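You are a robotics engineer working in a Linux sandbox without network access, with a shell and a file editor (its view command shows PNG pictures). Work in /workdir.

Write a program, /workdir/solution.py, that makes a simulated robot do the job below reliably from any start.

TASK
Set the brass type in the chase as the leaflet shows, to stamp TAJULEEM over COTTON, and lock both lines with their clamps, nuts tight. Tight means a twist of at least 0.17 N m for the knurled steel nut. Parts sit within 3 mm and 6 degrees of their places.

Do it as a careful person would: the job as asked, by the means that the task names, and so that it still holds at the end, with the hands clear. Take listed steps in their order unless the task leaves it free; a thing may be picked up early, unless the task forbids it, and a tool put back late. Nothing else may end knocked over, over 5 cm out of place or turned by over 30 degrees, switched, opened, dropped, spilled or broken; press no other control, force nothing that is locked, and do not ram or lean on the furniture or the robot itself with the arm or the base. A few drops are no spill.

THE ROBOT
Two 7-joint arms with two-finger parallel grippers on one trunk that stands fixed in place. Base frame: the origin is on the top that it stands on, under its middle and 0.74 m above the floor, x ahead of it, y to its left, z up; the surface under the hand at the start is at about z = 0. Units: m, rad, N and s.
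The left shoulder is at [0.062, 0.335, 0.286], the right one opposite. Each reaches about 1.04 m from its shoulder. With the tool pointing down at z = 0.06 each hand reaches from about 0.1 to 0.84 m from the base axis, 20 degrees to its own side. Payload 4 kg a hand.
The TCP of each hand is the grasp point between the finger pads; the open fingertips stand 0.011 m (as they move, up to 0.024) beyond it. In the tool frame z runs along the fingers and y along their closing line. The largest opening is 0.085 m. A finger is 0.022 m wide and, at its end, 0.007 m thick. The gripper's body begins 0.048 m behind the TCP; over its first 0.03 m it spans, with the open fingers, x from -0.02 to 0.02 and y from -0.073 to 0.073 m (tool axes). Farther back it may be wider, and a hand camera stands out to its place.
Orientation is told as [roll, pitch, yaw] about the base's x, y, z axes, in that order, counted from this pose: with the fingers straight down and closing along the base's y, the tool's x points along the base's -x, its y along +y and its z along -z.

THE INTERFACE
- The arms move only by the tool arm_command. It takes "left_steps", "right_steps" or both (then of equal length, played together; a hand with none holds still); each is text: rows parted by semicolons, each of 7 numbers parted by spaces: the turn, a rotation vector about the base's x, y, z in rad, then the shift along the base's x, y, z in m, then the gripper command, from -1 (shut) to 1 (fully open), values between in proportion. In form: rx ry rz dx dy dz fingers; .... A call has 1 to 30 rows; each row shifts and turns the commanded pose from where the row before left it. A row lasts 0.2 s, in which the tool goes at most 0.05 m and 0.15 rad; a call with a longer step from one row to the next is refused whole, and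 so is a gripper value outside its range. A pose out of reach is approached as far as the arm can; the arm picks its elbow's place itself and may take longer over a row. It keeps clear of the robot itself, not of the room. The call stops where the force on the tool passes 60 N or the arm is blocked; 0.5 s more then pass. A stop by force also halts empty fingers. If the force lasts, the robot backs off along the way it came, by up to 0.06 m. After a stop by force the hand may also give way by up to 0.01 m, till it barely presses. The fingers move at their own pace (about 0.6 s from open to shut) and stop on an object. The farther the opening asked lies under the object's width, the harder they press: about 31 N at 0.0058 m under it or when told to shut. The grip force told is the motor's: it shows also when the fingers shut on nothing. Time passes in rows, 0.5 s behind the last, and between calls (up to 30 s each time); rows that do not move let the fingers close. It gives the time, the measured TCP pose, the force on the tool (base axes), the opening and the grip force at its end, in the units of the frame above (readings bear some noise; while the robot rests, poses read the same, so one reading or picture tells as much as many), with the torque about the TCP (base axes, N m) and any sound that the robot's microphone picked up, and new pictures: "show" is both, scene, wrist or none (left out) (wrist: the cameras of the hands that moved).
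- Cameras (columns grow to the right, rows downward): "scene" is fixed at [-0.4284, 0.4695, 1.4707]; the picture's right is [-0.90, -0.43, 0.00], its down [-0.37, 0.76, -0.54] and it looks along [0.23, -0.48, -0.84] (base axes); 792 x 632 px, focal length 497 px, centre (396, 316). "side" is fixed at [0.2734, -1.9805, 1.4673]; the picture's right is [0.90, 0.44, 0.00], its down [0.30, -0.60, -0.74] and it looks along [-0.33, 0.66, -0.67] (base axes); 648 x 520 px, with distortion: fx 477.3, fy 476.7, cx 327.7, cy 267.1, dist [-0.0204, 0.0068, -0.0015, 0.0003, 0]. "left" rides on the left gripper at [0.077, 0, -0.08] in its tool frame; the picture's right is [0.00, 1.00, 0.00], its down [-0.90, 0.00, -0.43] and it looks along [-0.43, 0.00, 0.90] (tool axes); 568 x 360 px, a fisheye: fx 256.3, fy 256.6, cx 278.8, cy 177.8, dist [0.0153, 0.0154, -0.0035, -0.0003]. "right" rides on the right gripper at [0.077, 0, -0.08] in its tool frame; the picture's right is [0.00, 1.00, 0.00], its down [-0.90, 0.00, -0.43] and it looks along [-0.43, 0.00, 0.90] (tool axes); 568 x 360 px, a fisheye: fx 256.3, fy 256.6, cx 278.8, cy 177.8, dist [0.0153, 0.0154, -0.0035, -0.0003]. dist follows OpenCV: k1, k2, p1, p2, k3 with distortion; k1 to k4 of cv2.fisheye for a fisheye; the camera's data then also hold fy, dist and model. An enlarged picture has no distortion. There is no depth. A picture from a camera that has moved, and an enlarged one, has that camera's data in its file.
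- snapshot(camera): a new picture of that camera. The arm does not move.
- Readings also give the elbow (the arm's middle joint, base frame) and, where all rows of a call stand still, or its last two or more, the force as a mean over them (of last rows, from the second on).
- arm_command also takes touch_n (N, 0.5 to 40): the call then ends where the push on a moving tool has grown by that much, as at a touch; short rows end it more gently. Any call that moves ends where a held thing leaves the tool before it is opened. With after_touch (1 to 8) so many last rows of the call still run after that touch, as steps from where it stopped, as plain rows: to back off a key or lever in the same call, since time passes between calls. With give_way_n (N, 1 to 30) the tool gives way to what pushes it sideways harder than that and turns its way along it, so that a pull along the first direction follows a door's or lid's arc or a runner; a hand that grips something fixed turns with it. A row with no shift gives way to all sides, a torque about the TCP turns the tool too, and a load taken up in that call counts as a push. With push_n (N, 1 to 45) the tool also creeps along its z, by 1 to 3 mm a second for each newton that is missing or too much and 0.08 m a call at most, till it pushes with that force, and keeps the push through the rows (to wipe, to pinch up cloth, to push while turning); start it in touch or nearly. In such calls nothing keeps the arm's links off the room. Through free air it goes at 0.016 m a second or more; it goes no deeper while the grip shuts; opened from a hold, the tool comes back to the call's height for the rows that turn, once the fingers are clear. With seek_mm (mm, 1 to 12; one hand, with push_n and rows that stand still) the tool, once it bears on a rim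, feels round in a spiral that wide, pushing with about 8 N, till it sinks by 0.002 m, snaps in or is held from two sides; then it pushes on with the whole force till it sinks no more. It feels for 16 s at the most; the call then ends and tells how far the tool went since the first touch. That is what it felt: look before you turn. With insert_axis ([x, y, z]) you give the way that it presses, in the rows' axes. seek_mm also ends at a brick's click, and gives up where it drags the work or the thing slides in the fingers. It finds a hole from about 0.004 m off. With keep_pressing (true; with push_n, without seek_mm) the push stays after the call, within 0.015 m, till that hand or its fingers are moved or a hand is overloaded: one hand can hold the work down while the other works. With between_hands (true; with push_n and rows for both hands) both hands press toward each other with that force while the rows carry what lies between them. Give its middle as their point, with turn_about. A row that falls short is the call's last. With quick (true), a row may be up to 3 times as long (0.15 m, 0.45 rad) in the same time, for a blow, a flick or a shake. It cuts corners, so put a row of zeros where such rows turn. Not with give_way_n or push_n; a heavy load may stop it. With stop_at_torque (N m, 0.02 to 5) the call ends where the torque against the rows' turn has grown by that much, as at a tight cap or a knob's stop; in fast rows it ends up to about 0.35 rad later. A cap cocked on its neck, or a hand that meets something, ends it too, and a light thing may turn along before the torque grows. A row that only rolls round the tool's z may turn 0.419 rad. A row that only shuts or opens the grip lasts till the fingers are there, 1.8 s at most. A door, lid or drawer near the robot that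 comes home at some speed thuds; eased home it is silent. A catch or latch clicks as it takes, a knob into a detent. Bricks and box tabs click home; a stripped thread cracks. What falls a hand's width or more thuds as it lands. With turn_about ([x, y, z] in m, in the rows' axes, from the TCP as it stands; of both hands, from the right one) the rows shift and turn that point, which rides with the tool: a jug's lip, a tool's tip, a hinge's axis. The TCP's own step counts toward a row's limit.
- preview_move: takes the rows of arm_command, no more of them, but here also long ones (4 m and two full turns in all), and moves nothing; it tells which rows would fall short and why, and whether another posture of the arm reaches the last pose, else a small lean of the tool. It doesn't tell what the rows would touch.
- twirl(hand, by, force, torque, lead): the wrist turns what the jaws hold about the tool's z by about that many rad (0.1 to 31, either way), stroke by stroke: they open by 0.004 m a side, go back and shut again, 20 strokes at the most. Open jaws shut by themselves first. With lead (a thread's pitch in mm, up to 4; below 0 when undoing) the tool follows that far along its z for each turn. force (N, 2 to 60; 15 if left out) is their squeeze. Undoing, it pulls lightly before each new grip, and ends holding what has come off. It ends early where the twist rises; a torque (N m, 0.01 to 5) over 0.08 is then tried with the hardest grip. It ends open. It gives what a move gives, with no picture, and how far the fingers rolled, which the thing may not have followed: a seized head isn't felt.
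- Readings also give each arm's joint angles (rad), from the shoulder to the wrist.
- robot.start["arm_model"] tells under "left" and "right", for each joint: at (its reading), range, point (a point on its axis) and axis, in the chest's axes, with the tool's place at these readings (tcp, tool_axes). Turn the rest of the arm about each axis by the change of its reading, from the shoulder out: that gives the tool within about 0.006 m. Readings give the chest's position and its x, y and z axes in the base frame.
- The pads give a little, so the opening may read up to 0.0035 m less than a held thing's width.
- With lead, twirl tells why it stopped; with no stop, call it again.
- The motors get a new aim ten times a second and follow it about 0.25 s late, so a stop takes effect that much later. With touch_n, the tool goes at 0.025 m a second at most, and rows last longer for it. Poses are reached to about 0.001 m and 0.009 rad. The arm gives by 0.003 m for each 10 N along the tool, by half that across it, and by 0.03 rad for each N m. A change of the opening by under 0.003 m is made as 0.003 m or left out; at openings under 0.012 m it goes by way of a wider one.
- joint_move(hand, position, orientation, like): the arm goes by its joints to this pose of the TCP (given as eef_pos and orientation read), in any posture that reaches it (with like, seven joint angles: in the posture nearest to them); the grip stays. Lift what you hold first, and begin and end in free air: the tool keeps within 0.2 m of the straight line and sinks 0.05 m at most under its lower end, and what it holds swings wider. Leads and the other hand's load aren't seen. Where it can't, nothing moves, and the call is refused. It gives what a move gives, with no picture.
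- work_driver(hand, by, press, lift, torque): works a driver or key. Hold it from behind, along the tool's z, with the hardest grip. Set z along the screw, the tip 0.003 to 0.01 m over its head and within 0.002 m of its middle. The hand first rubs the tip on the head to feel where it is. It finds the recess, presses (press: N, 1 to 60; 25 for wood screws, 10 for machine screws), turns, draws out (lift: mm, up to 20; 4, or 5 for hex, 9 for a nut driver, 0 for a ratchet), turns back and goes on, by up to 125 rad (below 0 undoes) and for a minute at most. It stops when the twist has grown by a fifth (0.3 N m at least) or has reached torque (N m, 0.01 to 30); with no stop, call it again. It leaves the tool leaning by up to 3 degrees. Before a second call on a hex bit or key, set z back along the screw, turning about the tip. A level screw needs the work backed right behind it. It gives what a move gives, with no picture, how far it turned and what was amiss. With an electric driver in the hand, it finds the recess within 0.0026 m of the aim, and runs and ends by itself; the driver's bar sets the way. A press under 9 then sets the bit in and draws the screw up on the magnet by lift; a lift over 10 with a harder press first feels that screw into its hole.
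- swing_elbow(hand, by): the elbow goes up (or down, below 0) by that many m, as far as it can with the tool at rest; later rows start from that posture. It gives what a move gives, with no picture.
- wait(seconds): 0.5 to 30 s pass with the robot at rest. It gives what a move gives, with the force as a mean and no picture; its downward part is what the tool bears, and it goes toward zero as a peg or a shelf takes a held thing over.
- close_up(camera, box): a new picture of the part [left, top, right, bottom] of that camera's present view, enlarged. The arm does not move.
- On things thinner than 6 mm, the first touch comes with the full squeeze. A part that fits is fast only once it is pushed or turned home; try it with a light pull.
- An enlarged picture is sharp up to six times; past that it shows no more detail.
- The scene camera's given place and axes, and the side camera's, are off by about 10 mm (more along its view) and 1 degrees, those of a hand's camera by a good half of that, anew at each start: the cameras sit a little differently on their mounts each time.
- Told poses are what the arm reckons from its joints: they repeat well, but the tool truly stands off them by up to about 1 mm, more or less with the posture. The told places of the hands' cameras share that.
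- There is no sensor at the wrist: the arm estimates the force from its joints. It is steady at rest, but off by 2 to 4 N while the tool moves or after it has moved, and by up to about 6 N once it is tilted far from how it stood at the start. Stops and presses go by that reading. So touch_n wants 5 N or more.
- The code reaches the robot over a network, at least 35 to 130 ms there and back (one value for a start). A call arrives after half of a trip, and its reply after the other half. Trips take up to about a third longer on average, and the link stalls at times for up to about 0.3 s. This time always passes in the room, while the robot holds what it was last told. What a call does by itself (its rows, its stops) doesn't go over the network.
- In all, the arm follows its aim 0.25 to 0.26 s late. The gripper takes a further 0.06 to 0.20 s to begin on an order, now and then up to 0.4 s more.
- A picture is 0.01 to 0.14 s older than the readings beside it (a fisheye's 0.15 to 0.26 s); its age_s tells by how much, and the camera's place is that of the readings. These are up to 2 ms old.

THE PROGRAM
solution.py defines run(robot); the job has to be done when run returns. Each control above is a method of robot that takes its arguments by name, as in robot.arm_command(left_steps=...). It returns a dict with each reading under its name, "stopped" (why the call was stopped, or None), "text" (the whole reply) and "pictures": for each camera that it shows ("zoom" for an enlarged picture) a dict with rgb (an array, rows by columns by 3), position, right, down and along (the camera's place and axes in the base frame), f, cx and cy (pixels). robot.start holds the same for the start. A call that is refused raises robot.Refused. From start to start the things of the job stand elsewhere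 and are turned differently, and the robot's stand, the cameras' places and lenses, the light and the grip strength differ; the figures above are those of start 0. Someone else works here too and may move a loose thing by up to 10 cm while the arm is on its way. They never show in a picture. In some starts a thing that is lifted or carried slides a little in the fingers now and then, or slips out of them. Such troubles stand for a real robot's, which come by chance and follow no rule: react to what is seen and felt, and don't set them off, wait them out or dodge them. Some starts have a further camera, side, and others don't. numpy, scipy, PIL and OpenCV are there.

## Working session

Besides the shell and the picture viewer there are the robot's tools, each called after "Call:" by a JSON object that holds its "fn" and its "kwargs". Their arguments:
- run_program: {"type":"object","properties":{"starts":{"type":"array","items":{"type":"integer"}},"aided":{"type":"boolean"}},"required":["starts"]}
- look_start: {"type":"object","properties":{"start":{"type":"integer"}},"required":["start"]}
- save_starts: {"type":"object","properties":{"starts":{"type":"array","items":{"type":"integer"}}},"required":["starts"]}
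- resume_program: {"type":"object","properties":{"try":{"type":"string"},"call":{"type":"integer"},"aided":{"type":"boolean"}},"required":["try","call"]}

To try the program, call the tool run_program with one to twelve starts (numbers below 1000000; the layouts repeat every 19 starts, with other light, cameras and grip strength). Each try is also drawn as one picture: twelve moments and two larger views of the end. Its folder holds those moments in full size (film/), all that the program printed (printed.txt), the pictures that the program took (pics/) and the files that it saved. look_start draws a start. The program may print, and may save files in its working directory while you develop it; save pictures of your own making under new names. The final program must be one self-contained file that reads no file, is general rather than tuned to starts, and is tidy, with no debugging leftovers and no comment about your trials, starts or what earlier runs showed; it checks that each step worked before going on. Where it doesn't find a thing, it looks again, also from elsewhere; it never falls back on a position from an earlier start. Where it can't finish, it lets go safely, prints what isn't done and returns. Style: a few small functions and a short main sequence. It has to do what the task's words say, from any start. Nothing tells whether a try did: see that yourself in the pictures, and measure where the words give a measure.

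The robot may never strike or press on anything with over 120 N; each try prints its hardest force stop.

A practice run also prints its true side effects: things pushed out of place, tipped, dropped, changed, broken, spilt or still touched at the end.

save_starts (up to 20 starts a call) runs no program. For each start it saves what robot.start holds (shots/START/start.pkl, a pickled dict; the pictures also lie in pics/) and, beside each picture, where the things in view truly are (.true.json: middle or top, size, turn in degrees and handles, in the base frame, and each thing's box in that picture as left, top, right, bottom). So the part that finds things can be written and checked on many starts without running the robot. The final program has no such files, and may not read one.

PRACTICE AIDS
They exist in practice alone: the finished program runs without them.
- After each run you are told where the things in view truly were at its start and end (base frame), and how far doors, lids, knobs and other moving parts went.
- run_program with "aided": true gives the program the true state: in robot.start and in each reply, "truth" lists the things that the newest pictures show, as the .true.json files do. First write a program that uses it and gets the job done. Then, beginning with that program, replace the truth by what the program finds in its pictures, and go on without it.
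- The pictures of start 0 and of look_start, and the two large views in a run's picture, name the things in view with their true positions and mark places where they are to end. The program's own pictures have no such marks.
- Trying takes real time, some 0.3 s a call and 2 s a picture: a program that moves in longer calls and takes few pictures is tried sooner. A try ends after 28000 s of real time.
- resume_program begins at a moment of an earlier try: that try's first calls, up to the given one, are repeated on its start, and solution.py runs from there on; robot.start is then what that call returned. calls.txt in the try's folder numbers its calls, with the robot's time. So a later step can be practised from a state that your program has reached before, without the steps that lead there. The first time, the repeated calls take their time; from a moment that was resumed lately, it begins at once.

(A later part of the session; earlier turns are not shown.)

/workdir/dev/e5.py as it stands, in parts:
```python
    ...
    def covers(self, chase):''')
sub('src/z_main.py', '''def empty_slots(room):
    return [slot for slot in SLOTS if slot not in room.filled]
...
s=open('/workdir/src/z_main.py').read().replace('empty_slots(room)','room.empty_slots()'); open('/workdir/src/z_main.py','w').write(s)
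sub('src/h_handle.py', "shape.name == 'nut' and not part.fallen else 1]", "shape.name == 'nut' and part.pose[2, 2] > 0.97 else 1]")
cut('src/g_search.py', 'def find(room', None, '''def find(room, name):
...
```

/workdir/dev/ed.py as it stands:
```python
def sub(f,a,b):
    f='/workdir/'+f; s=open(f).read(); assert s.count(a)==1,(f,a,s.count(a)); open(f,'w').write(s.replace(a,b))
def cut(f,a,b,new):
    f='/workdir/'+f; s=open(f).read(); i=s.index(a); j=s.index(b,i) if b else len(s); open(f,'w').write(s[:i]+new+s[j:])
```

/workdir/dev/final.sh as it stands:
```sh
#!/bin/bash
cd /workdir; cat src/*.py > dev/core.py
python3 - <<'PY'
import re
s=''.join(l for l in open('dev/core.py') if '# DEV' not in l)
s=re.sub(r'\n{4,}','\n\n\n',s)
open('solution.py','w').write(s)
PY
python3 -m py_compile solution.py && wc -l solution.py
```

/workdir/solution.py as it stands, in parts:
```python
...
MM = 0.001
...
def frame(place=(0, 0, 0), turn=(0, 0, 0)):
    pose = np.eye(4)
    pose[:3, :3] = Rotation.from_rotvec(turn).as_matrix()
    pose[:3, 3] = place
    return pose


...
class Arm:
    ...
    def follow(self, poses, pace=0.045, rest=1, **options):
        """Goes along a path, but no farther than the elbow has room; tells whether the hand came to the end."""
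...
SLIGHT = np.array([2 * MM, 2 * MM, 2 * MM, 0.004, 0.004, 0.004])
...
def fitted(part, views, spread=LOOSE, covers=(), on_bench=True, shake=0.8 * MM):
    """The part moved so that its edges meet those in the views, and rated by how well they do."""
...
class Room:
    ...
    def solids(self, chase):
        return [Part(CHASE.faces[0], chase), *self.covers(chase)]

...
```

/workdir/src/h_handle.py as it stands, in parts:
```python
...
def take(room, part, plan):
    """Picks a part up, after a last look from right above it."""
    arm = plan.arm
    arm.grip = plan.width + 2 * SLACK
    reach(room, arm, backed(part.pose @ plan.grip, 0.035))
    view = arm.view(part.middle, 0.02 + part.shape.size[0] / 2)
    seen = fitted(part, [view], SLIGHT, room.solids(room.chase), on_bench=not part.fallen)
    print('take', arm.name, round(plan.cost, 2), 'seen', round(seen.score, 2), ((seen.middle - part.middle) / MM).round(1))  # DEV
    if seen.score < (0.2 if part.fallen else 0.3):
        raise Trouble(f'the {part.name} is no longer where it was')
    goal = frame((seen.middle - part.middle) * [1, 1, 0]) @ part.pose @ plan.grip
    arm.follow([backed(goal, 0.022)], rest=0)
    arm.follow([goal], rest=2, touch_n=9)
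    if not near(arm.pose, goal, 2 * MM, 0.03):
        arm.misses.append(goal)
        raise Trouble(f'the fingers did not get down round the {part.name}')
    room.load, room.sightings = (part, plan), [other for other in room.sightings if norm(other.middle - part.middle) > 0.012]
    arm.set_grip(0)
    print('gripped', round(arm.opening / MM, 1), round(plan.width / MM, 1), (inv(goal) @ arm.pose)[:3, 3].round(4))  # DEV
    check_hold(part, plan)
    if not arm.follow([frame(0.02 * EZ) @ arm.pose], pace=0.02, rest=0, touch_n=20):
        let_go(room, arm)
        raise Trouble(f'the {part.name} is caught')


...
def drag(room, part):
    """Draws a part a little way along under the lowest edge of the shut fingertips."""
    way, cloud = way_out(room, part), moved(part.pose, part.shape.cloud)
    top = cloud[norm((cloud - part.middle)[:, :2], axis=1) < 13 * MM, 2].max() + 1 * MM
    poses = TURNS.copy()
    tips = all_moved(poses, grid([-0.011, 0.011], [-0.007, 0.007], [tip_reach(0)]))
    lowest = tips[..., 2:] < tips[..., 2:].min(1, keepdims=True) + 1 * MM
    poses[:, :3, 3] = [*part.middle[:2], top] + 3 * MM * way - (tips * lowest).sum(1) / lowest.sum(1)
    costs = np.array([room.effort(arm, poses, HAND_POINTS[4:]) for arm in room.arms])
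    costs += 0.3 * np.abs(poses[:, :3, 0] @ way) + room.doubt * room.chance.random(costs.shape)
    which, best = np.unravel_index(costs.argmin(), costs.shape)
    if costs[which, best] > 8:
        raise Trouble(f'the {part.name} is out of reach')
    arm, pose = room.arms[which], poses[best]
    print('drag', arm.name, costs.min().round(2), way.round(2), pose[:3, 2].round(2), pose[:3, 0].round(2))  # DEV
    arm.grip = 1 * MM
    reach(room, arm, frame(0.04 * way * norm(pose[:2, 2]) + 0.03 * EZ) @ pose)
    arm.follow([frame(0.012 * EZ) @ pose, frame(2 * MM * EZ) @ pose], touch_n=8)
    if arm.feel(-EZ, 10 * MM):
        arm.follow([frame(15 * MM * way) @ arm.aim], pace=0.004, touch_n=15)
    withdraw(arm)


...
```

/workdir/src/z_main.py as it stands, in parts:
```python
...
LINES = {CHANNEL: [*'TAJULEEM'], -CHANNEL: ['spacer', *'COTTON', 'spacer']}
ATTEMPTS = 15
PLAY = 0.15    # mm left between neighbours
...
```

```bash
cd /workdir && cat src/g_search.py
```

```text
# ---------------------------------------------------------------- finding the chase

def chases_in(view):
    """Rough poses of the chase: a grey oblong of its size and edges, with bench on both sides and a tray at an end."""
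    points = plan_points(frame([0.35, 0, RAILS * MM]), 0.45, 0.8, 2 * MM)
    grey = cv2.morphologyEx(np.uint8(view.material_at(points) == STEEL), cv2.MORPH_CLOSE, np.ones((3, 3)))
    grey = cv2.morphologyEx(grey, cv2.MORPH_OPEN, np.ones((15, 15)))
    for outline in cv2.findContours(grey, cv2.RETR_EXTERNAL, cv2.CHAIN_APPROX_SIMPLE)[0]:
        (x, y), size, angle = cv2.minAreaRect(outline)
        if (np.abs(2 * MM * np.sort(size)[::-1] - CHASE.size[:2]) < [0.022, 0.018]).all():
            pose = frame([*points[round(y), round(x), :2], BENCH_TOP], np.radians(angle + 90 * np.argmax(size)) * EZ)
            beside = view.material_at(moved(pose, grid(np.linspace(-0.08, 0.08, 5), [-0.07, 0.07], [0])))
            ends = view.material_at(moved(pose, grid([-0.2, -0.17, 0.17, 0.2], [-0.03, 0, 0.03], [TRAY_WALL])))
            print('candidate', pose[:2, 3].round(3), np.mean(beside == BENCH), np.mean(ends == WOOD).round(2), round(chase_seen(view, pose)[1], 2))  # DEV
            if np.mean(beside == BENCH) > 0.5 and np.mean(ends == WOOD) > 0.2 and chase_seen(view, pose)[1] > 0.1:
                yield pose


def find_chase(room):
    """Looks for the chase and the leaflet behind it, turning the raised hands until both show in full."""
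    views, poses = [], []
    for roll in (None, 0, 1.6, -1.6, 2.8, -2.8):
        for arm in room.arms:
            if roll is not None:
                lift = np.clip(0.4 - arm.pose[2, 3], 0, 0.1) * EZ
                arm.follow([frame(s * lift) @ arm.pose @ frame(turn=s * (roll - arm.roll) * EZ) for s in (0.5, 1)])
            views.append(arm.view())
            poses += [pose @ frame(turn=turn * EZ) for pose in chases_in(views[-1]) for turn in (0, np.pi)]
        score, room.leaflet, room.middle = max(((*find_leaflet(pose, views), pose) for pose in poses),
                                               key=lambda found: found[0], default=(0, None, None))
        print('leaflet', roll, round(score, 2), score and (inv(room.middle) @ room.leaflet)[:2, 3].round(3))  # DEV
        if score > 0.92:
            return
    if score < 0.7:
        raise Stuck('the chase was not found')


def find_leaflet(middle, views):
    """Finds the leaflet by its foot, a long straight border of the bench's green behind the chase."""
    step, found = 0.005, []
    x, y = np.meshgrid(np.arange(-49, 50) * step, np.arange(-4, 5) * step)
    pattern = np.where(np.abs(x) < LEAFLET[0], np.sign(y), -1.0 * (y < 0.011)).astype(np.float32)
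    for yaw in np.radians(np.arange(-16, 17, 2)):
        plane = middle @ frame([0, 0.15, 0.02], yaw * EZ)
        points = plan_points(plane, 0.55, 0.13, step)
        materials = np.array([view.material_at(points) for view in views])
        covered = np.where((materials == BENCH).any(0), -1, (materials != UNSEEN).any(0)).astype(np.float32)
        _, score, _, (column, row) = cv2.minMaxLoc(cv2.matchTemplate(covered, pattern, cv2.TM_CCORR))
        found.append((score / np.abs(pattern).sum(), frame(points[row + 4, column + 49], yaw_of(plane) * EZ)))
    return max(found, key=lambda pair: pair[0])


def calibrate(room, arm):
    """Finds how the hand's camera sits on its mount, and where the chase is, from pictures all round it."""
    start = room.middle if room.chase is None else room.chase
    bearing = np.arctan2(*(start[:3, 3] - arm.shoulder)[1::-1])
    views = []
    for yaw, side, lean, distance in [(0.9, 0, 0, 0.19), (2, 1, 0, 0.27), (3.1, 0, 0.6, 0.24), (4.2, -1, 0, 0.22),
                                      (5.3, 0, 0.3, 0.2)]:
        turn = (frame(turn=(bearing + yaw) * EZ) @ frame(turn=-lean * EY) @ DOWN)[:3, :3]
        sight = along(turn @ [-0.22, 0.45 * side, 1])
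        views.append(room.look(moved(start, [0, 0, RAILS * MM]), distance, 0.125, arms=[arm],
                               cost=lambda rays, poses: sight(rays, poses) + 2 * norm(poses[:, :3, :3] - turn, axis=(1, 2))))
    views = [view for view in views if view]

    def placed(x, view):
        return view.pose @ frame(x[:3], x[3:6]) @ inv(view.pose) @ start @ frame([x[6], x[7], 0], x[8] * EZ)

    if len(views) < 3:
        return False
    blurs = np.repeat([8, 6, 4, 3, 2, 1.4, 1, 0.6, 0.4, 0.3], 2)
    x = align(CHASE, views, placed, np.repeat([0.006, 0.012, 0.01, 0.05], [3, 3, 2, 1]), blurs)
    arm.camera_fix = arm.camera_fix @ inv(frame(x[:3], x[3:6]))
    poses = [start @ frame([x[6], x[7], 0], (x[8] + turn) * EZ) for turn in (0, np.pi)]
    fits = [np.mean([chase_seen(view, pose)[1] for view in views]) for pose in poses]
    print(arm.name, 'calibration', np.round(fits, 3), (x[:3] / MM).round(1), np.degrees(x[3:6]).round(2))  # DEV
    if max(fits) > 0.4 and room.chase is None:
        room.middle, room.chase = poses[0], poses[np.argmax(fits)]
    return max(fits) > 0.4


def chase_seen(view, chase, covers=()):
    """Where one view takes the chase to be, and how well it fits there."""
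    def placed(x, _):
        return chase @ frame(x[:3], x[3:])

    spread = np.repeat([1.5 * MM, 0.004], 3)
    pose = placed(align(CHASE, [view], placed, spread, (1.5, 1.5, 1, 1, 0.6, 0.4, 0.3, 0.25), covers), view)
    return pose, edge_share(view, pose, CHASE, covers)


def chase_nearby(view, chase):
    """The pose, a little way from the given one, in which the chase's edges best meet those in a picture."""
    maps, shifts = [edge_maps(view.image)], grid(*[np.arange(-20, 21) * 1.5 * MM] * 2, [0])
    poses = [chase @ frame(turn=yaw * EZ) for yaw in np.radians(np.arange(-12, 13))]
    support = np.array([edge_support([view], maps, CHASE, pose, shifts) for pose in poses])
    which, best = np.unravel_index(support.argmax(), support.shape)
    return frame(shifts[best]) @ poses[which]


def follow_chase(room):
    """Measures the chase anew if it has been pushed."""
    view = room.look(room.chase[:3, 3], 0.28, 0.14, along(-EZ))
    if view:
        rough = chase_nearby(view, room.chase)
        seen, fit = chase_seen(view, rough, room.covers(rough))
        seen = frame([*seen[:2, 3], BENCH_TOP], yaw_of(seen) * EZ)
        print('chase now', round(fit, 2), ((inv(room.chase) @ seen)[:2, 3] / MM).round(1), np.degrees(yaw_of(inv(room.chase) @ seen)).round(1))  # DEV
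        if fit > 0.3 and not near(seen, room.chase, 2.5 * MM, 0.01):
            room.chase = seen


# ---------------------------------------------------------------- searching the bench

NEIGHBOUR = 0.39    # beyond this, along the chase, a thing that isn't clearly known belongs to other work
# Where to look from above, in the chase's frame: first nowhere, then all over the bench, then farther out.
SEARCHES = [((), ()), ((0.39, 0.13, -0.13, -0.39), (-0.19, 0.07)), ((-0.48, -0.25, 0, 0.25, 0.45), (-0.3, -0.07, 0.15))]


def survey(room, middles):
    """Notes all the parts that show from high above some points."""
    for middle in middles:
        view = room.look(middle, HIGH, 0.18, along(-EZ))
        if view:
            found = spot(view, middle, 0.27, room.wanted(), room.solids(room.chase))
            room.sightings = distinct(room.sightings + [part for part in found if belongs(room, part)])


def belongs(room, part):
    """Whether a sighting is on the bench, rather than on a leaflet or on the robot."""
    x, y, _ = moved(inv(room.middle), part.middle)
    return abs(x) < 0.58 and -0.42 < y < 0.32 and room.clearance(frame(part.middle)[None], 0.06 * EZ[None])[0] > -0.01


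def on_own_side(room, part):
    return moved(inv(room.chase), part.middle)[0] < NEIGHBOUR


def tiles(room, xs, ys):
    points = moved(room.middle, np.reshape([(x, y, 0) for k, x in enumerate(xs) for y in ys[::(-1) ** k]], (-1, 3)))
    return np.maximum(points, [0.14, -9, -9])


def examine(room, sighting, slant):
    """A close look at a thing from about above and from aside; a fallen sort is read from all sides."""
    point, radius, faces = sighting.middle, 0.028 + sighting.shape.size[0] / 2, room.wanted()[sighting.shape.material]
    top = room.look(point, LOOK, radius, along([*slant * room.chance.uniform(-1, 1, 2), -1]))
    if top is None:
        return None
    wide = [top.arm.view()]
    guess = guesses(top, point, faces, 20 * MM)[0]
    if guess.score < 0.5:
        return None
    second = room.look(guess.middle, LOOK, radius, aside(top, guess.middle), [top.arm])
    part = second and identify([top, second], guess.middle, faces)
    if not part or part.score < SURE:
        return None
    wide.append(top.arm.view())
    if part.name == 'block':
        looks = (room.look(part.middle, LOOK, radius, along(-plane[:3, 2] - EZ, 4)) for plane in sides(part))
        part = next(filter(None, (read_sides(part, view, faces) for view in looks if view)), part)
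    part.views += wide
    return part


def look_by_chase(room, point, distance, radius, sight):
    """An enlarged picture of a point, whose camera's place is set right by the chase, if that shows."""
    wide = room.look(point, distance, 0.125, along(room.chase[:3, :3] @ sight, 4))
    if wide is None:
        return None
    seen, fit = chase_seen(wide, room.chase, room.covers(room.chase))
    view = wide.arm.view(point, radius) if radius < 0.125 else wide
    if fit > 0.25:
        view.told = room.chase @ inv(seen) @ view.told
    return view


def looks_round(room, point, distance, radius):
    sights = [(0, 0, -1), (0.45, 0.3, -1), (-0.45, 0.3, -1)]
    return list(filter(None, (look_by_chase(room, point, distance, radius, sight) for sight in sights)))


def find_fallen(room, shape, middle, half_x, half_y):
    """Finds a part that lies any way up within some distance of a point, by its edges."""
    plane, known = frame([*middle[:2], 0.025], turn_of(room.chase)), room.solids(room.chase)
    far = looks_round(room, plane[:3, 3], 0.33, 0.125)
    rough = far and locate(plain_shape(shape), far, known, plan_points(plane, half_x, half_y, 0.8 * MM).reshape(-1, 3))
    print('located', shape.name, rough and (round(rough.score, 2), (moved(inv(room.chase), rough.middle) / MM).round(1), rough.pose[2, :3].round(2)))  # DEV
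    close = rough and rough.score > 0.35 and looks_round(room, rough.middle, LOOK, 0.02 + shape.size[0] / 2)
    if not close:
        return None
    turns = grid([0, 1, 2, 3], [0, 2]) * np.pi / 2 if shape.material == BRASS else [(0, 0)]
    poses = [frame(rough.middle, turn_of(rough.pose)) @ frame(turn=a * EX) @ frame(turn=b * EZ) @ frame(-shape.middle)
             for a, b in turns]
    part = max((fitted(Part(shape.faces[0], pose), close, covers=known, on_bench=False, shake=0.3 * MM) for pose in poses),
               key=lambda part: part.score)
    print('  close', round(part.score, 2), (moved(inv(room.chase), part.middle) / MM).round(1), part.pose[2, :3].round(2))  # DEV
    room.robot.note('fallen', room.robot.n, shape.name, shape.size, part.pose, part.score)  # DEV
    part.views, part.fallen = close + far + [close[-1].arm.view()], True
    return part if part.score > (0.3 if shape.name == 'nut' else 0.36) else None


def find(room, name):
    """Finds a loose part, or else a fallen sort that can't be read; searches the bench anew if need be."""
    shape = SHAPES[name]
    for xs, ys in SEARCHES:
        survey(room, tiles(room, xs, ys))
        examined, unread, unclear = [], [], []
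        while True:
            left = [part for part in room.sightings if part.shape.material == shape.material
                    and (part.name in (name, 'block') or xs and not part.views)
                    and all(norm(part.middle - place) > 8 * MM for place in examined)]
            if not left:
                break
            sighting = min(left, key=lambda part: part.rank() + (part.name != name))
            room.sightings.remove(sighting)
            part = examine(room, sighting, slant=0.3 if xs or room.doubt else 0)
            examined += [thing.middle for thing in (sighting, part) if thing]
            print('examined', sighting.name, sighting.middle.round(3), round(sighting.score, 2), '->', part and (part.name, round(part.score, 2)))  # DEV
            if part is None:
                unclear += [sighting] * bool(on_own_side(room, sighting))
                survey(room, [sighting.middle] if sighting.name == name and sighting.score > 0.8 else [])
            elif part.name == name:
                return part
            else:
                room.sightings.append(part)
                unread += [part] * bool(part.name == 'block' and on_own_side(room, part))
        if unread:
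            return unread[0]
    places = [(room.chase[:3, 3], 0.11, 0.06)] + [(part.middle, 0.03, 0.03) for part in sorted(unclear, key=Part.rank)[:6]]
    part = next(filter(None, (find_fallen(room, shape, *place) for place in places)), None)
    if part is None:
        raise Stuck(f'no {name} was found')
    return part
```

```bash
cd /workdir && python3 - <<'PY'
import sys; sys.path.insert(0,'dev')
from ed import sub
sub('src/z_main.py','ATTEMPTS = 15','ATTEMPTS = 25')
sub('src/h_handle.py',"arm.follow([frame(15 * MM * way) @ arm.aim], pace=0.004, touch_n=15)","arm.follow([frame((15 if part.fallen else 25) * MM * way) @ arm.aim], pace=0.004, touch_n=15)")
sub('src/h_handle.py',"""    seen = fitted(part, [view], SLIGHT, room.solids(room.chase), on_bench=not part.fallen)
""","""    by_edges = part.fallen or part.name == 'block'
    seen = fitted(part, [view], SLIGHT, room.solids(room.chase), on_bench=not by_edges)
""")
sub('src/h_handle.py',"if seen.score < (0.2 if part.fallen else 0.3):","if seen.score < (0.2 if by_edges else 0.3):")
PY
dev/final.sh && grep -n "DEV\|robot.note" solution.py | head; awk 'length>130' solution.py | head; cp solution.py dev/final_v3.py; sed -n 1,450p solution.py
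```

```text
1830 solution.py
"""Sets two lines of brass type in a chase and locks them with clamps and nuts."""
import collections
import contextlib
import functools
import itertools

import cv2
import numpy as np
from scipy.spatial.transform import Rotation, Slerp

MM = 0.001
EX, EY, EZ = np.eye(3)
inv, norm = np.linalg.inv, np.linalg.norm


class Trouble(Exception):
    """A step did not work out; the message says how."""


class Stuck(Exception):
    """The job can't go on; the message says why."""


# ---------------------------------------------------------------- geometry

def frame(place=(0, 0, 0), turn=(0, 0, 0)):
    pose = np.eye(4)
    pose[:3, :3] = Rotation.from_rotvec(turn).as_matrix()
    pose[:3, 3] = place
    return pose


def moved(pose, points):
    return np.asarray(points) @ pose[:3, :3].T + pose[:3, 3]


def all_moved(poses, points):
    return np.einsum('nij,kj->nki', poses[:, :3, :3], points) + poses[:, None, :3, 3]


def turn_of(pose):
    return Rotation.from_matrix(pose[:3, :3]).as_rotvec()


def yaw_of(pose):
    return np.arctan2(pose[1, 0] - pose[0, 1], pose[0, 0] + pose[1, 1])


def wrapped(angle):
    return (angle + np.pi) % (2 * np.pi) - np.pi


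def near(pose, other, distance, angle):
    between = inv(pose) @ other
    return norm(between[:3, 3]) < distance and norm(turn_of(between)) < angle


def grid(*axes):
    return np.stack(np.meshgrid(*axes, indexing='ij'), -1).reshape(-1, len(axes))


def crosses(start, ends, boxes):
    """Tells for each end whether the line to it passes through one of the boxes."""
    t = (boxes[:, :, None] - start) / (ends - start + 1e-12)
    enter, leave = t.min(1).max(-1), t.max(1).min(-1)
    return ((enter < leave) & (enter < 1) & (leave > 0)).any(0)


def within(points, boxes, margin=0.0):
    points = points[..., None, :]
    return ((points > boxes[:, 0] - margin) & (points < boxes[:, 1] + margin)).all(-1).any(-1)


DOWN = frame(turn=np.pi * EY)


# ---------------------------------------------------------------- the things of the job, in mm

UNSEEN, BENCH, WOOD, STEEL, BLUE, BRASS, OTHER = range(7)
DEPTH, BODY, TYPE_HEIGHT = 20.8, 21.8, 23.3
CHANNEL, FLOOR, RAILS, STOP, STUD, STUD_TOP = 26.15, 7.1, 16.9, 87.5, -74.1, 28.4
HOLE, TAIL = -16.0, 10.8
# Width of each sort, and the outlines of its mirrored letter in tenths of a mm.
SORTS = {
    'T': (13.8, '-14,-75 -14,51 -57,51 -57,75 57,75 57,51 14,51 14,-75'),
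    'A': (16.3, '-69,-75 -18,75 18,75 69,-75 40,-75 26,-37 -26,-37 -40,-75|20,-12 0,47 -20,-12'),
    'J': (11.2, '21,-70 5,-75 -14,-74 -28,-67 -39,-54 -44,-30 -44,75 10,75 10,51 -15,51 -16,-33 -12,-45 -3,-51 '
                '10,-46 18,-30 44,-34 37,-56'),
    'U': (15.4, '-65,75 -34,75 -33,-28 -21,-45 0,-51 21,-45 33,-28 34,75 65,75 66,-23 57,-52 36,-69 0,-75 '
                '-36,-69 -57,-52 -66,-23'),
    'L': (12.3, '-50,-75 -50,-51 21,-51 21,75 50,75 50,-75'),
    'E': (13.0, '-54,-75 -54,-51 25,-51 25,-11 -44,-11 -44,13 25,13 25,51 -50,51 -50,75 54,75 54,-75'),
    'M': (19.3, '-85,-75 -85,75 -38,75 0,-32 38,75 85,75 85,-75 54,-75 54,39 13,-75 -13,-75 -54,39 -54,-75'),
    'C': (14.6, '-4,-75 -37,-68 -53,-54 -61,-32 -39,-24 -26,-45 -5,-51 17,-43 30,-22 33,5 27,33 14,48 -5,52 '
                '-26,45 -39,28 -61,37 -51,58 -32,71 -4,75 31,65 50,47 61,14 59,-20 48,-48 27,-68'),
    'O': (17.1, '0,75 30,70 54,54 69,30 74,0 69,-30 54,-54 30,-70 0,-75 -30,-70 -54,-54 -69,-30 -74,0 -69,30 '
                '-54,54 -30,70|0,51 23,45 38,26 42,0 38,-26 23,-45 0,-51 -23,-45 -38,-26 -42,0 -38,26 -23,45'),
    'N': (15.8, '-68,-75 -68,75 -38,75 -38,-36 29,75 68,75 68,-75 38,-75 38,36 -29,-75')}


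def loop(corners, z):
    return [(x, y, z) for x, y in [*corners, corners[0]]]


def oblong(half_x, half_y):
    return [(-half_x, -half_y), (half_x, -half_y), (half_x, half_y), (-half_x, half_y)]


def circle(x, y, radius, count=12):
    return [(x + radius * np.cos(a), y + radius * np.sin(a)) for a in np.arange(count) * 2 * np.pi / count]


def box_lines(width, depth, height):
    corners = oblong(width / 2, depth / 2)
    return [loop(corners, 0), loop(corners, height)] + [[(*c, 0), (*c, height)] for c in corners]


class Shape:
    """A thing's solid blocks, the edges that show on it and the faces by which it is known."""

    def __init__(self, name, material, blocks, lines, step=1.5):
        self.name, self.material, self.blocks = name, material, np.array(blocks, float) * MM
        self.low, self.high = self.blocks[:, 0].min(0), self.blocks[:, 1].max(0)
        self.middle, self.size = (self.low + self.high) / 2, self.high - self.low
        self.core = self.blocks + np.array([[0.15 * MM], [-0.15 * MM]])
        self.corners = np.concatenate([grid(*block.T) for block in self.blocks])
        points, tangents = [], []
        for a, b in np.array([pair for line in lines for pair in zip(line, line[1:])], float):
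            count = max(int(norm(b - a) / step), 1)
            points += [a + (b - a) * (i + 0.5) / count for i in range(count)]
            tangents += [(b - a) / norm(b - a)] * count
        self.points, self.tangents = np.array(points) * MM, np.array(tangents)
        cloud = grid(*[np.arange(low + 0.75 * MM, high, 1.5 * MM) for low, high in zip(self.low, self.high)])
        self.cloud, self.step = cloud[within(cloud, self.blocks)], step
        self.inside = self.cloud[within(self.cloud, self.blocks, -2 * MM)][::5]
        self.faces, self.alike = [], [np.eye(4)]

    def with_face(self, outlines, place, turn=(0, 0, 0), half=None):
        """Adds a face: light outlines on a dark ground of the given half size, or else a patch of the material."""
        self.faces.append(Face(self, outlines, frame(np.multiply(place, MM), np.radians(turn)), half))
        return self

    def same_when_turned(self, *turns):
        self.alike += [frame(self.middle) @ frame(turn=np.radians(turn)) @ frame(-self.middle) for turn in turns]
        return self


class Face:
    PIXEL = 0.5

    def __init__(self, shape, outlines, pose, half):
        self.shape, self.pose, self.lettered = shape, pose, half is not None
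        self.height = -moved(inv(pose), shape.corners)[:, 2].min()
        self.half = np.int32(np.divide(half or np.abs(outlines[0]).max(0) + 2.5, self.PIXEL))
        size = 2 * self.half + 1
        fine = np.zeros(4 * size[::-1], np.float32)
        cv2.fillPoly(fine, [np.int32(np.round(4 * (np.divide(o, self.PIXEL) + self.half) + 1.5)) for o in outlines], 1)
        pattern = cv2.GaussianBlur(cv2.resize(fine, size, interpolation=cv2.INTER_AREA), (0, 0), 0.8)
        self.pattern = (pattern - pattern.mean()) / (pattern.std() * pattern.size)


def box_shape(name, material, width, depth, height, lines=()):
    blocks = [[(-width / 2, -depth / 2, 0), (width / 2, depth / 2, height)]]
    return Shape(name, material, blocks, box_lines(width, depth, height) + list(lines))


def letter_shape(name):
    width, text = SORTS[name]
    outlines = [np.array([pair.split(',') for pair in part.split()], float) / 10 for part in text.split('|')]
    shape = box_shape(name, BRASS, width, DEPTH, BODY, [loop(o, TYPE_HEIGHT) for o in outlines])
    shape.with_face(outlines, (0, 0, TYPE_HEIGHT), half=(width / 2 - 0.2, DEPTH / 2 - 0.7))
    return shape.same_when_turned((0, 0, 180)) if name in 'ON' else shape


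def block_shape(width, height):
    """A sort that has fallen over, so that its letter can't be read from above."""
    return box_shape('block', BRASS, width, BODY, height).with_face([oblong(width / 2, BODY / 2)], (0, 0, height))


def plain_shape(shape):
    """What shows of a part whichever way it lies: of a sort, only its body."""
    if shape.material != BRASS:
        return shape
    return block_shape(shape.size[0] / MM, DEPTH).same_when_turned((180, 0, 0), (0, 180, 0), (0, 0, 180))


def spacer_shape(width=11.2, height=19.0):
    shape = box_shape('spacer', STEEL, width, DEPTH, height).same_when_turned((180, 0, 0), (0, 180, 0), (0, 0, 180))
    shape.with_face([oblong(width / 2, DEPTH / 2)], (0, 0, height))
    shape.with_face([oblong(width / 2, height / 2)], (0, DEPTH / 2, height / 2), (-90, 0, 0))
    return shape.with_face([oblong(height / 2, DEPTH / 2)], (width / 2, 0, height / 2), (0, 90, 0))


def clamp_shape(end=27.9, neck=14.0, height=20.0):
    y = DEPTH / 2
    side = [(-end, 0), (end - 2.5, 0), (end, 4.7), (end, height), (neck, height), (neck, TAIL), (-end, TAIL)]
    lines = [[(x, at, z) for x, z in side + side[:1]] for at in (-y, y)] + [[(x, -y, z), (x, y, z)] for x, z in side]
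    lines += [loop(circle(HOLE, 0, 3.5), z) for z in (0, TAIL)]
    shape = Shape('clamp', BLUE, [[(-end, -y, 0), (end - 2.5, y, TAIL)], [(neck, -y, 4.7), (end, y, height)]], lines)
    for turn, z in [((0, 0, 0), TAIL), ((0, 0, 180), TAIL), ((180, 0, 0), 0), ((0, 180, 0), 0)]:
        shape.with_face([oblong(end, y)], (0, 0, z), turn)
    for sign in (-1, 1):
        outline = [(x, sign * (z - height / 2)) for x, z in side]
        shape.with_face([outline], (0, -sign * y, height / 2), (sign * 90, 0, 0))
    return shape


def nut_shape(radius=12.1, height=10.0):
    rim, hole = circle(0, 0, radius, 36), circle(0, 0, 3.3)
    blocks = [[(-x, -y, 0), (x, y, height)] for x, y in circle(0, 0, radius, 24)[1:6:2]]
    shape = Shape('nut', STEEL, blocks, [loop(rim, 0), loop(rim, height), loop(hole, height)])
    shape.same_when_turned(*[(0, 0, angle) for angle in range(30, 360, 30)])
    shape.with_face([rim, hole], (0, 0, height))
    return shape.with_face([oblong(radius, height / 2)], (0, radius - 0.4, height / 2), (-90, 0, 0))


def chase_shape(end=99.2, side=49.3, half=10.9, bevel=1.1):
    blocks, lines = [[(-end, -side, 0), (end, side, FLOOR)]], []
    for low, high in [(-side - bevel, -CHANNEL - half), (half - CHANNEL, CHANNEL - half), (CHANNEL + half, side + bevel)]:
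        blocks += [[(-end, max(low, -side), 0), (end, min(high, side), RAILS - bevel)]]
        lines += [loop([(x, y + (low + high) / 2) for x, y in oblong(end, (high - low) / 2 - bevel)], RAILS)]
        lines += [[(-STOP, y, z), (STOP, y, z)] for y in (low, high) if abs(y) < side for z in (FLOOR, RAILS - bevel)]
    for y in (-CHANNEL, CHANNEL):
        blocks += [[(low, y - half, 0), (high, y + half, RAILS)] for low, high in [(-end, -STOP), (STOP, end)]]
        lines += [[(x, y - 9, RAILS), (x, y + 9, RAILS)] for x in (-end, -STOP, STOP, end)]
        lines += [[(x, y - 9, FLOOR), (x, y + 9, FLOOR)] for x in (-STOP, STOP)]
        blocks += [[(STUD - 2, y - 2, 0), (STUD + 2, y + 2, STUD_TOP)]]
        lines += [loop(circle(STUD, y, 2.35), STUD_TOP)]
    return Shape('chase', STEEL, blocks, lines, step=3).with_face([oblong(end, side)], (0, 0, RAILS))


CHASE = chase_shape()
SHAPES = {shape.name: shape for shape in [*map(letter_shape, SORTS), spacer_shape(), clamp_shape(), nut_shape()]}
BLOCKS = [block_shape(DEPTH, 11.2)] + [block_shape(width, DEPTH) for width in (11.2, 13, 15, 17, 19)]
FACES = [face for shape in [*SHAPES.values(), *BLOCKS] for face in shape.faces]


# ---------------------------------------------------------------- arms

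UPPER_ARM, FOREARM, HAND = 0.42, 0.314, 0.31
LENS = np.array([0.077, 0, -0.08])
WIDEST = 0.085
ELBOW = 0.085    # least distance of its joint from a wall


def tip_reach(opening):
    """How far the fingertips stand beyond the TCP."""
    return np.interp(opening, [0.021, 0.03, 0.042, 0.06, WIDEST], [0.0243, 0.0236, 0.0223, 0.0188, 0.0107])


def finger_boxes(opening):
    y, z = opening / 2, tip_reach(opening)
    side = np.array([[[-0.011, y, z - 0.04], [0.011, y + 0.008, z]],
                     [[-0.018, y + 0.004, -0.06], [0.018, max(y + 0.03, 0.06), z - 0.036]]])
    return np.concatenate([side, np.sort(side * [1, -1, 1], axis=1)])


def lean_and_yaw(pose):
    axis = np.cross(-EZ, pose[:3, 2])
    lean = axis / (norm(axis) + 1e-12) * np.arccos(np.clip(-pose[2, 2], -1, 1))
    return lean, yaw_of(frame(turn=-lean) @ pose @ DOWN)


class Arm:
    def __init__(self, robot, name, wall_gap):
        self.robot, self.name, self.wall_gap = robot, name, wall_gap
        model = robot.start['arm_model'][name]
        self.shoulder = np.add(robot.start['chest position'], model['point'][1])
        self.rest = frame(self.shoulder * [1, 1, 0] + [0.52, 0, 0.66], -0.8 * EY) @ frame(turn=np.pi * EZ) @ DOWN
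        self.roll_sign = np.sign(np.dot(model['axis'][6], model['tool_axes'][2]))
        self.camera_fix, self.bench_colour = np.eye(4), np.float32([4.5, 4.66, 4.52])
        self.grip, self.parked, self.usable, self.misses = WIDEST, False, True, []
        self.read(robot.start)
        self.aim = self.pose
        self.lens = robot.start['pictures'][name]
        self.mount = inv(self.pose) @ camera_pose(self.lens)

    def read(self, reply):
        name = self.name
        turn = Rotation.from_euler('xyz', reply[name + '_orientation']).as_rotvec()
        self.pose = frame(reply[name + '_eef_pos'], turn) @ DOWN
        self.opening = reply[name + '_grip_width']
        self.twist = -self.pose[:3, 2] @ reply[name + '_wrist_torque']
        self.joints, self.elbow, self.clock = reply[name + '_joint angles'], np.array(reply[name + '_elbow']), reply['t']
        self.roll = self.roll_sign * self.joints[6]
        return reply

    def wrist(self, poses):
        """Where the wrist is, counted from the shoulder."""
        return poses[..., :3, 3] - HAND * poses[..., :3, 2] - self.shoulder

    def forearm(self, poses):
        """Which way the forearm points, with the elbow up."""
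        out = self.wrist(poses)
        stretch, radius = norm(out, axis=-1), norm(out[..., :2], axis=-1)
        cosine = (stretch ** 2 + FOREARM ** 2 - UPPER_ARM ** 2) / (2 * stretch * FOREARM)
        slope = np.arctan2(out[..., 2], radius) - np.arccos(np.clip(cosine, -1, 1))
        return out * [1, 1, 0] * (np.cos(slope) / radius)[..., None] + np.sin(slope)[..., None] * EZ

    def elbow_room(self, poses):
        """How far the elbow is from the walls, if it is up."""
        return self.wall_gap(self.shoulder + self.wrist(poses) - FOREARM * self.forearm(poses))

    def posture(self, poses):
        """Stretch of the arm, bend of the wrist and roll of the hand, with the elbow up."""
        z, y, forearm = poses[..., :3, 2], poses[..., :3, 1], self.forearm(poses)
        hinge = np.cross(z, forearm)
        bend = np.arccos(np.clip((z * forearm).sum(-1), -1, 1))
        return norm(self.wrist(poses), axis=-1), bend, np.arctan2((np.cross(hinge, y) * z).sum(-1), (y * hinge).sum(-1))

    def strain(self, poses):
        """Near 0 for easy poses, 1 and more for poses out of reach."""
        stretch, bend, roll = self.posture(poses)
        room_to_rise = norm(np.maximum(self.wrist(poses), [-9, -9, 0]), axis=-1)
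        return np.max([np.abs((stretch - 0.487) / 0.225) ** 6, np.maximum((0.487 - room_to_rise) / 0.22, 0) ** 6,
                       np.abs((bend - 1.1) / 0.88) ** 6, np.abs(roll / 2.9) ** 8], axis=0)

    def distrust(self, poses):
        """Rates poses by how often the hand failed to get near them, the more so if it was turned the same way."""
        misses = np.reshape(self.misses, (-1, 4, 4))
        close = norm(poses[:, None, :3, 3] - misses[:, :3, 3], axis=-1) < 0.06
        alike = np.einsum('nij,kij->nk', poses[:, :3, :3], misses[:, :3, :3]) > 2.98
        return np.minimum(close.sum(1), 2) + 0.7 * np.minimum((close & alike).sum(1), 2)

    def way(self, start, goal, winding=0):
        """Poses from start to goal that keep the wrist away from the shoulder."""
        s = np.linspace(0, 1, 80)[:, None]
        (lean0, yaw0), (lean1, yaw1) = lean_and_yaw(start), lean_and_yaw(goal)
        yaw = yaw0 + s * (wrapped(yaw1 - yaw0) + 2 * np.pi * winding)
        poses = np.tile(DOWN, (len(s), 1, 1))
        turns = Rotation.from_rotvec(lean0 + s * (lean1 - lean0)) * Rotation.from_rotvec(yaw * EZ)
        poses[:, :3, :3] = turns.as_matrix() @ DOWN[:3, :3]
        poses[:, :3, 3] = start[:3, 3] + s * (goal[:3, 3] - start[:3, 3])
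        out = self.wrist(poses) * [1, 1, 0]
        radius = norm(out, axis=1, keepdims=True)
        least = radius[0] + s * (radius[-1] - radius[0])
        poses[:, :3, 3] += out * np.maximum(np.minimum(least, 0.29) / radius - 1, 0)
        return poses

    def wound_way(self, start, goal, roll):
        """The way to goal on which the last joint stays clear of its ends, and its strain."""
        best = None
        for winding in (0, -1, 1):
            poses = self.way(start, goal, winding)
            rolls = np.unwrap(self.posture(poses)[2])
            rolls += 2 * np.pi * np.round((roll - rolls[0]) / (2 * np.pi))
            if best is None or abs(rolls[-1]) < best[0]:
                best = abs(rolls[-1]), poses
        return best[1]

    def steps(self, poses, pace):
        """Cuts a path that begins at the commanded pose into steps that the arm accepts."""
        poses = np.concatenate([[self.aim], poses])
        turns = Rotation.from_matrix(poses[:, :3, :3])
        length = np.maximum((turns[1:] * turns[:-1].inv()).magnitude() / 0.135,
                            norm(np.diff(poses[:, :3, 3], axis=0), axis=1) / pace)
        along = np.r_[0, np.cumsum(length + 1e-9)]
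        cuts = np.linspace(0, along[-1], int(along[-1]) + 2)[1:]
        places = np.array([np.interp(cuts, along, p) for p in poses[:, :3, 3].T]).T
        return [frame(place, turn) for place, turn in zip(places, Slerp(along, turns)(cuts).as_rotvec())]

    def command(self, steps, **options):
        """One call that goes through the steps; tells whether the hand came to the last."""
        moves = [(*turn_of(b @ inv(a)), *(b - a)[:3, 3]) for a, b in zip([self.aim, *steps], steps)]
        moves = np.diff(np.cumsum(moves, axis=0).round(4), axis=0, prepend=0)    # the robot takes four decimals
        fingers = np.clip(2 * self.grip / WIDEST - 1, -1, 1)
        text = ';'.join(' '.join(f'{value:.4f}' for value in (*move, fingers)) for move in moves)
        reply = self.read(self.robot.arm_command(**{self.name + '_steps': text}, **options))
        if 'leant on' in reply['text']:
            print(f'Warning: the {self.name} arm has leant on something.')
        there = near(self.pose, steps[-1], 0.01, 0.05)
        self.aim = self.pose if reply['stopped'] or not there and 'out of reach' in reply['text'] else steps[-1]
        if self.grip == 0 and self.opening < 5 * MM:
            self.grip = 1 * MM
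            raise Trouble('the fingers are empty')
        return there and not reply['stopped']

    def safe_count(self, steps):
        """How many of the steps keep the elbow off the walls, although it may swing as the hand turns."""
        poses = np.array([self.aim, *steps[:30]])
        turns, room = Rotation.from_matrix(poses[:, :3, :3]), self.elbow_room(poses)
        swing = 0.075 * np.cumsum((turns[1:] * turns[:-1].inv()).magnitude())
        return np.argmin([*(self.wall_gap(self.elbow) - 2 * np.maximum(room[0] - room[1:], 0) - swing > ELBOW), False])

    def follow(self, poses, pace=0.045, rest=1, **options):
        """Goes along a path, but no farther than the elbow has room; tells whether the hand came to the end."""
        steps, least = self.steps(poses, pace) + [poses[-1]] * rest, min(self.wall_gap(self.elbow), ELBOW) - 4 * MM
        while steps:
            if self.safe_count(steps) < min(len(steps), 6) and self.wall_gap(self.elbow) < self.elbow_room(self.pose) - 0.04:
                self.read(self.robot.swing_elbow(hand=self.name, by=0.3))
            count = max(self.safe_count(steps), 1)
            if not self.command(steps[:count], **options) or self.wall_gap(self.elbow) < least:
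                return False
            steps = steps[count:]
        return True

    def feel(self, direction, distance):
        """Creeps on until the hand lags behind its aim; tells whether it met something within the distance."""
        for _ in range(round(distance / (1.2 * MM))):
            self.follow([frame(1.2 * MM * direction) @ self.aim])
            if (self.aim - self.pose)[:3, 3] @ direction > 1.5 * MM:
                return True
        return False

    def settle(self, goal):
        """In free air: learns how far the hand rests from its aim, and makes up for a large miss."""
        for _ in range(2):
            if near(self.pose, goal, 1.3 * MM, 0.012) or not near(self.pose, goal, 0.04, 0.2):
                break
            self.aim = self.pose
            self.follow([goal], rest=2)
        miss = inv(self.aim) @ self.pose
        share = 0.3 if near(self.pose, goal, 2.5 * MM, 0.025) else 1
        self.aim = self.aim @ frame(share * miss[:3, 3], share * turn_of(miss))
        return share < 1

    def untwist(self, goal):
        """Goes by the joints to a high pose, with the elbow up and the wrist unwound."""
        angles = Rotation.from_matrix((goal @ DOWN)[:3, :3]).as_euler('xyz')
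        with contextlib.suppress(self.robot.Refused):
            self.read(self.robot.joint_move(hand=self.name, position=goal[:3, 3].tolist(), orientation=angles.tolist(),
                                            like=[0, 0.1, 0, 1, 0, 1.3, 0]))
            self.aim = self.pose

        self.grip = opening
        self.command([self.aim])

    def view(self, point=None, radius=0.0):
        """A picture from the hand: all of it, or enlarged round a point."""
        if point is None:
            return View(self, self.robot.snapshot(camera=self.name)['pictures'][self.name])
        lens, local = self.lens, moved(inv(self.pose @ self.mount @ self.camera_fix), point)
        middle, half = lens_pixels(lens, local), max(lens['f'] * np.arctan(radius / norm(local)), 30)
        size = lens['rgb'].shape[1::-1]
        low, high = np.clip(middle - half, 0, np.subtract(size, 40)), np.clip(middle + half, 40, size)
        reply = self.robot.close_up(camera=self.name, box=[int(v) for v in (*low, *high)])
        return View(self, reply['pictures']['zoom'])


# ---------------------------------------------------------------- pictures

# Log ratios of red and of blue to green, counted from those of the bench.
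TINTS = [(BENCH, 0, 0), (STEEL, 0.14, 0.12), (STEEL, 0.13, 0.22), (STEEL, 0.2, 0.05),
         (BLUE, -0.08, 0.43), (BLUE, -0.02, 0.3), (WOOD, 0.32, -0.08), (WOOD, 0.37, -0.19), (WOOD, 0.43, -0.33),
         (BRASS, 0.23, -0.24), (BRASS, 0.2, -0.5), (BRASS, 0.3, -0.55), (BRASS, 0.3, -0.85), (BRASS, 0.6, -1.1),
         (OTHER, 0.8, 0.05), (OTHER, 0.47, -0.56)]


def camera_pose(picture):
```

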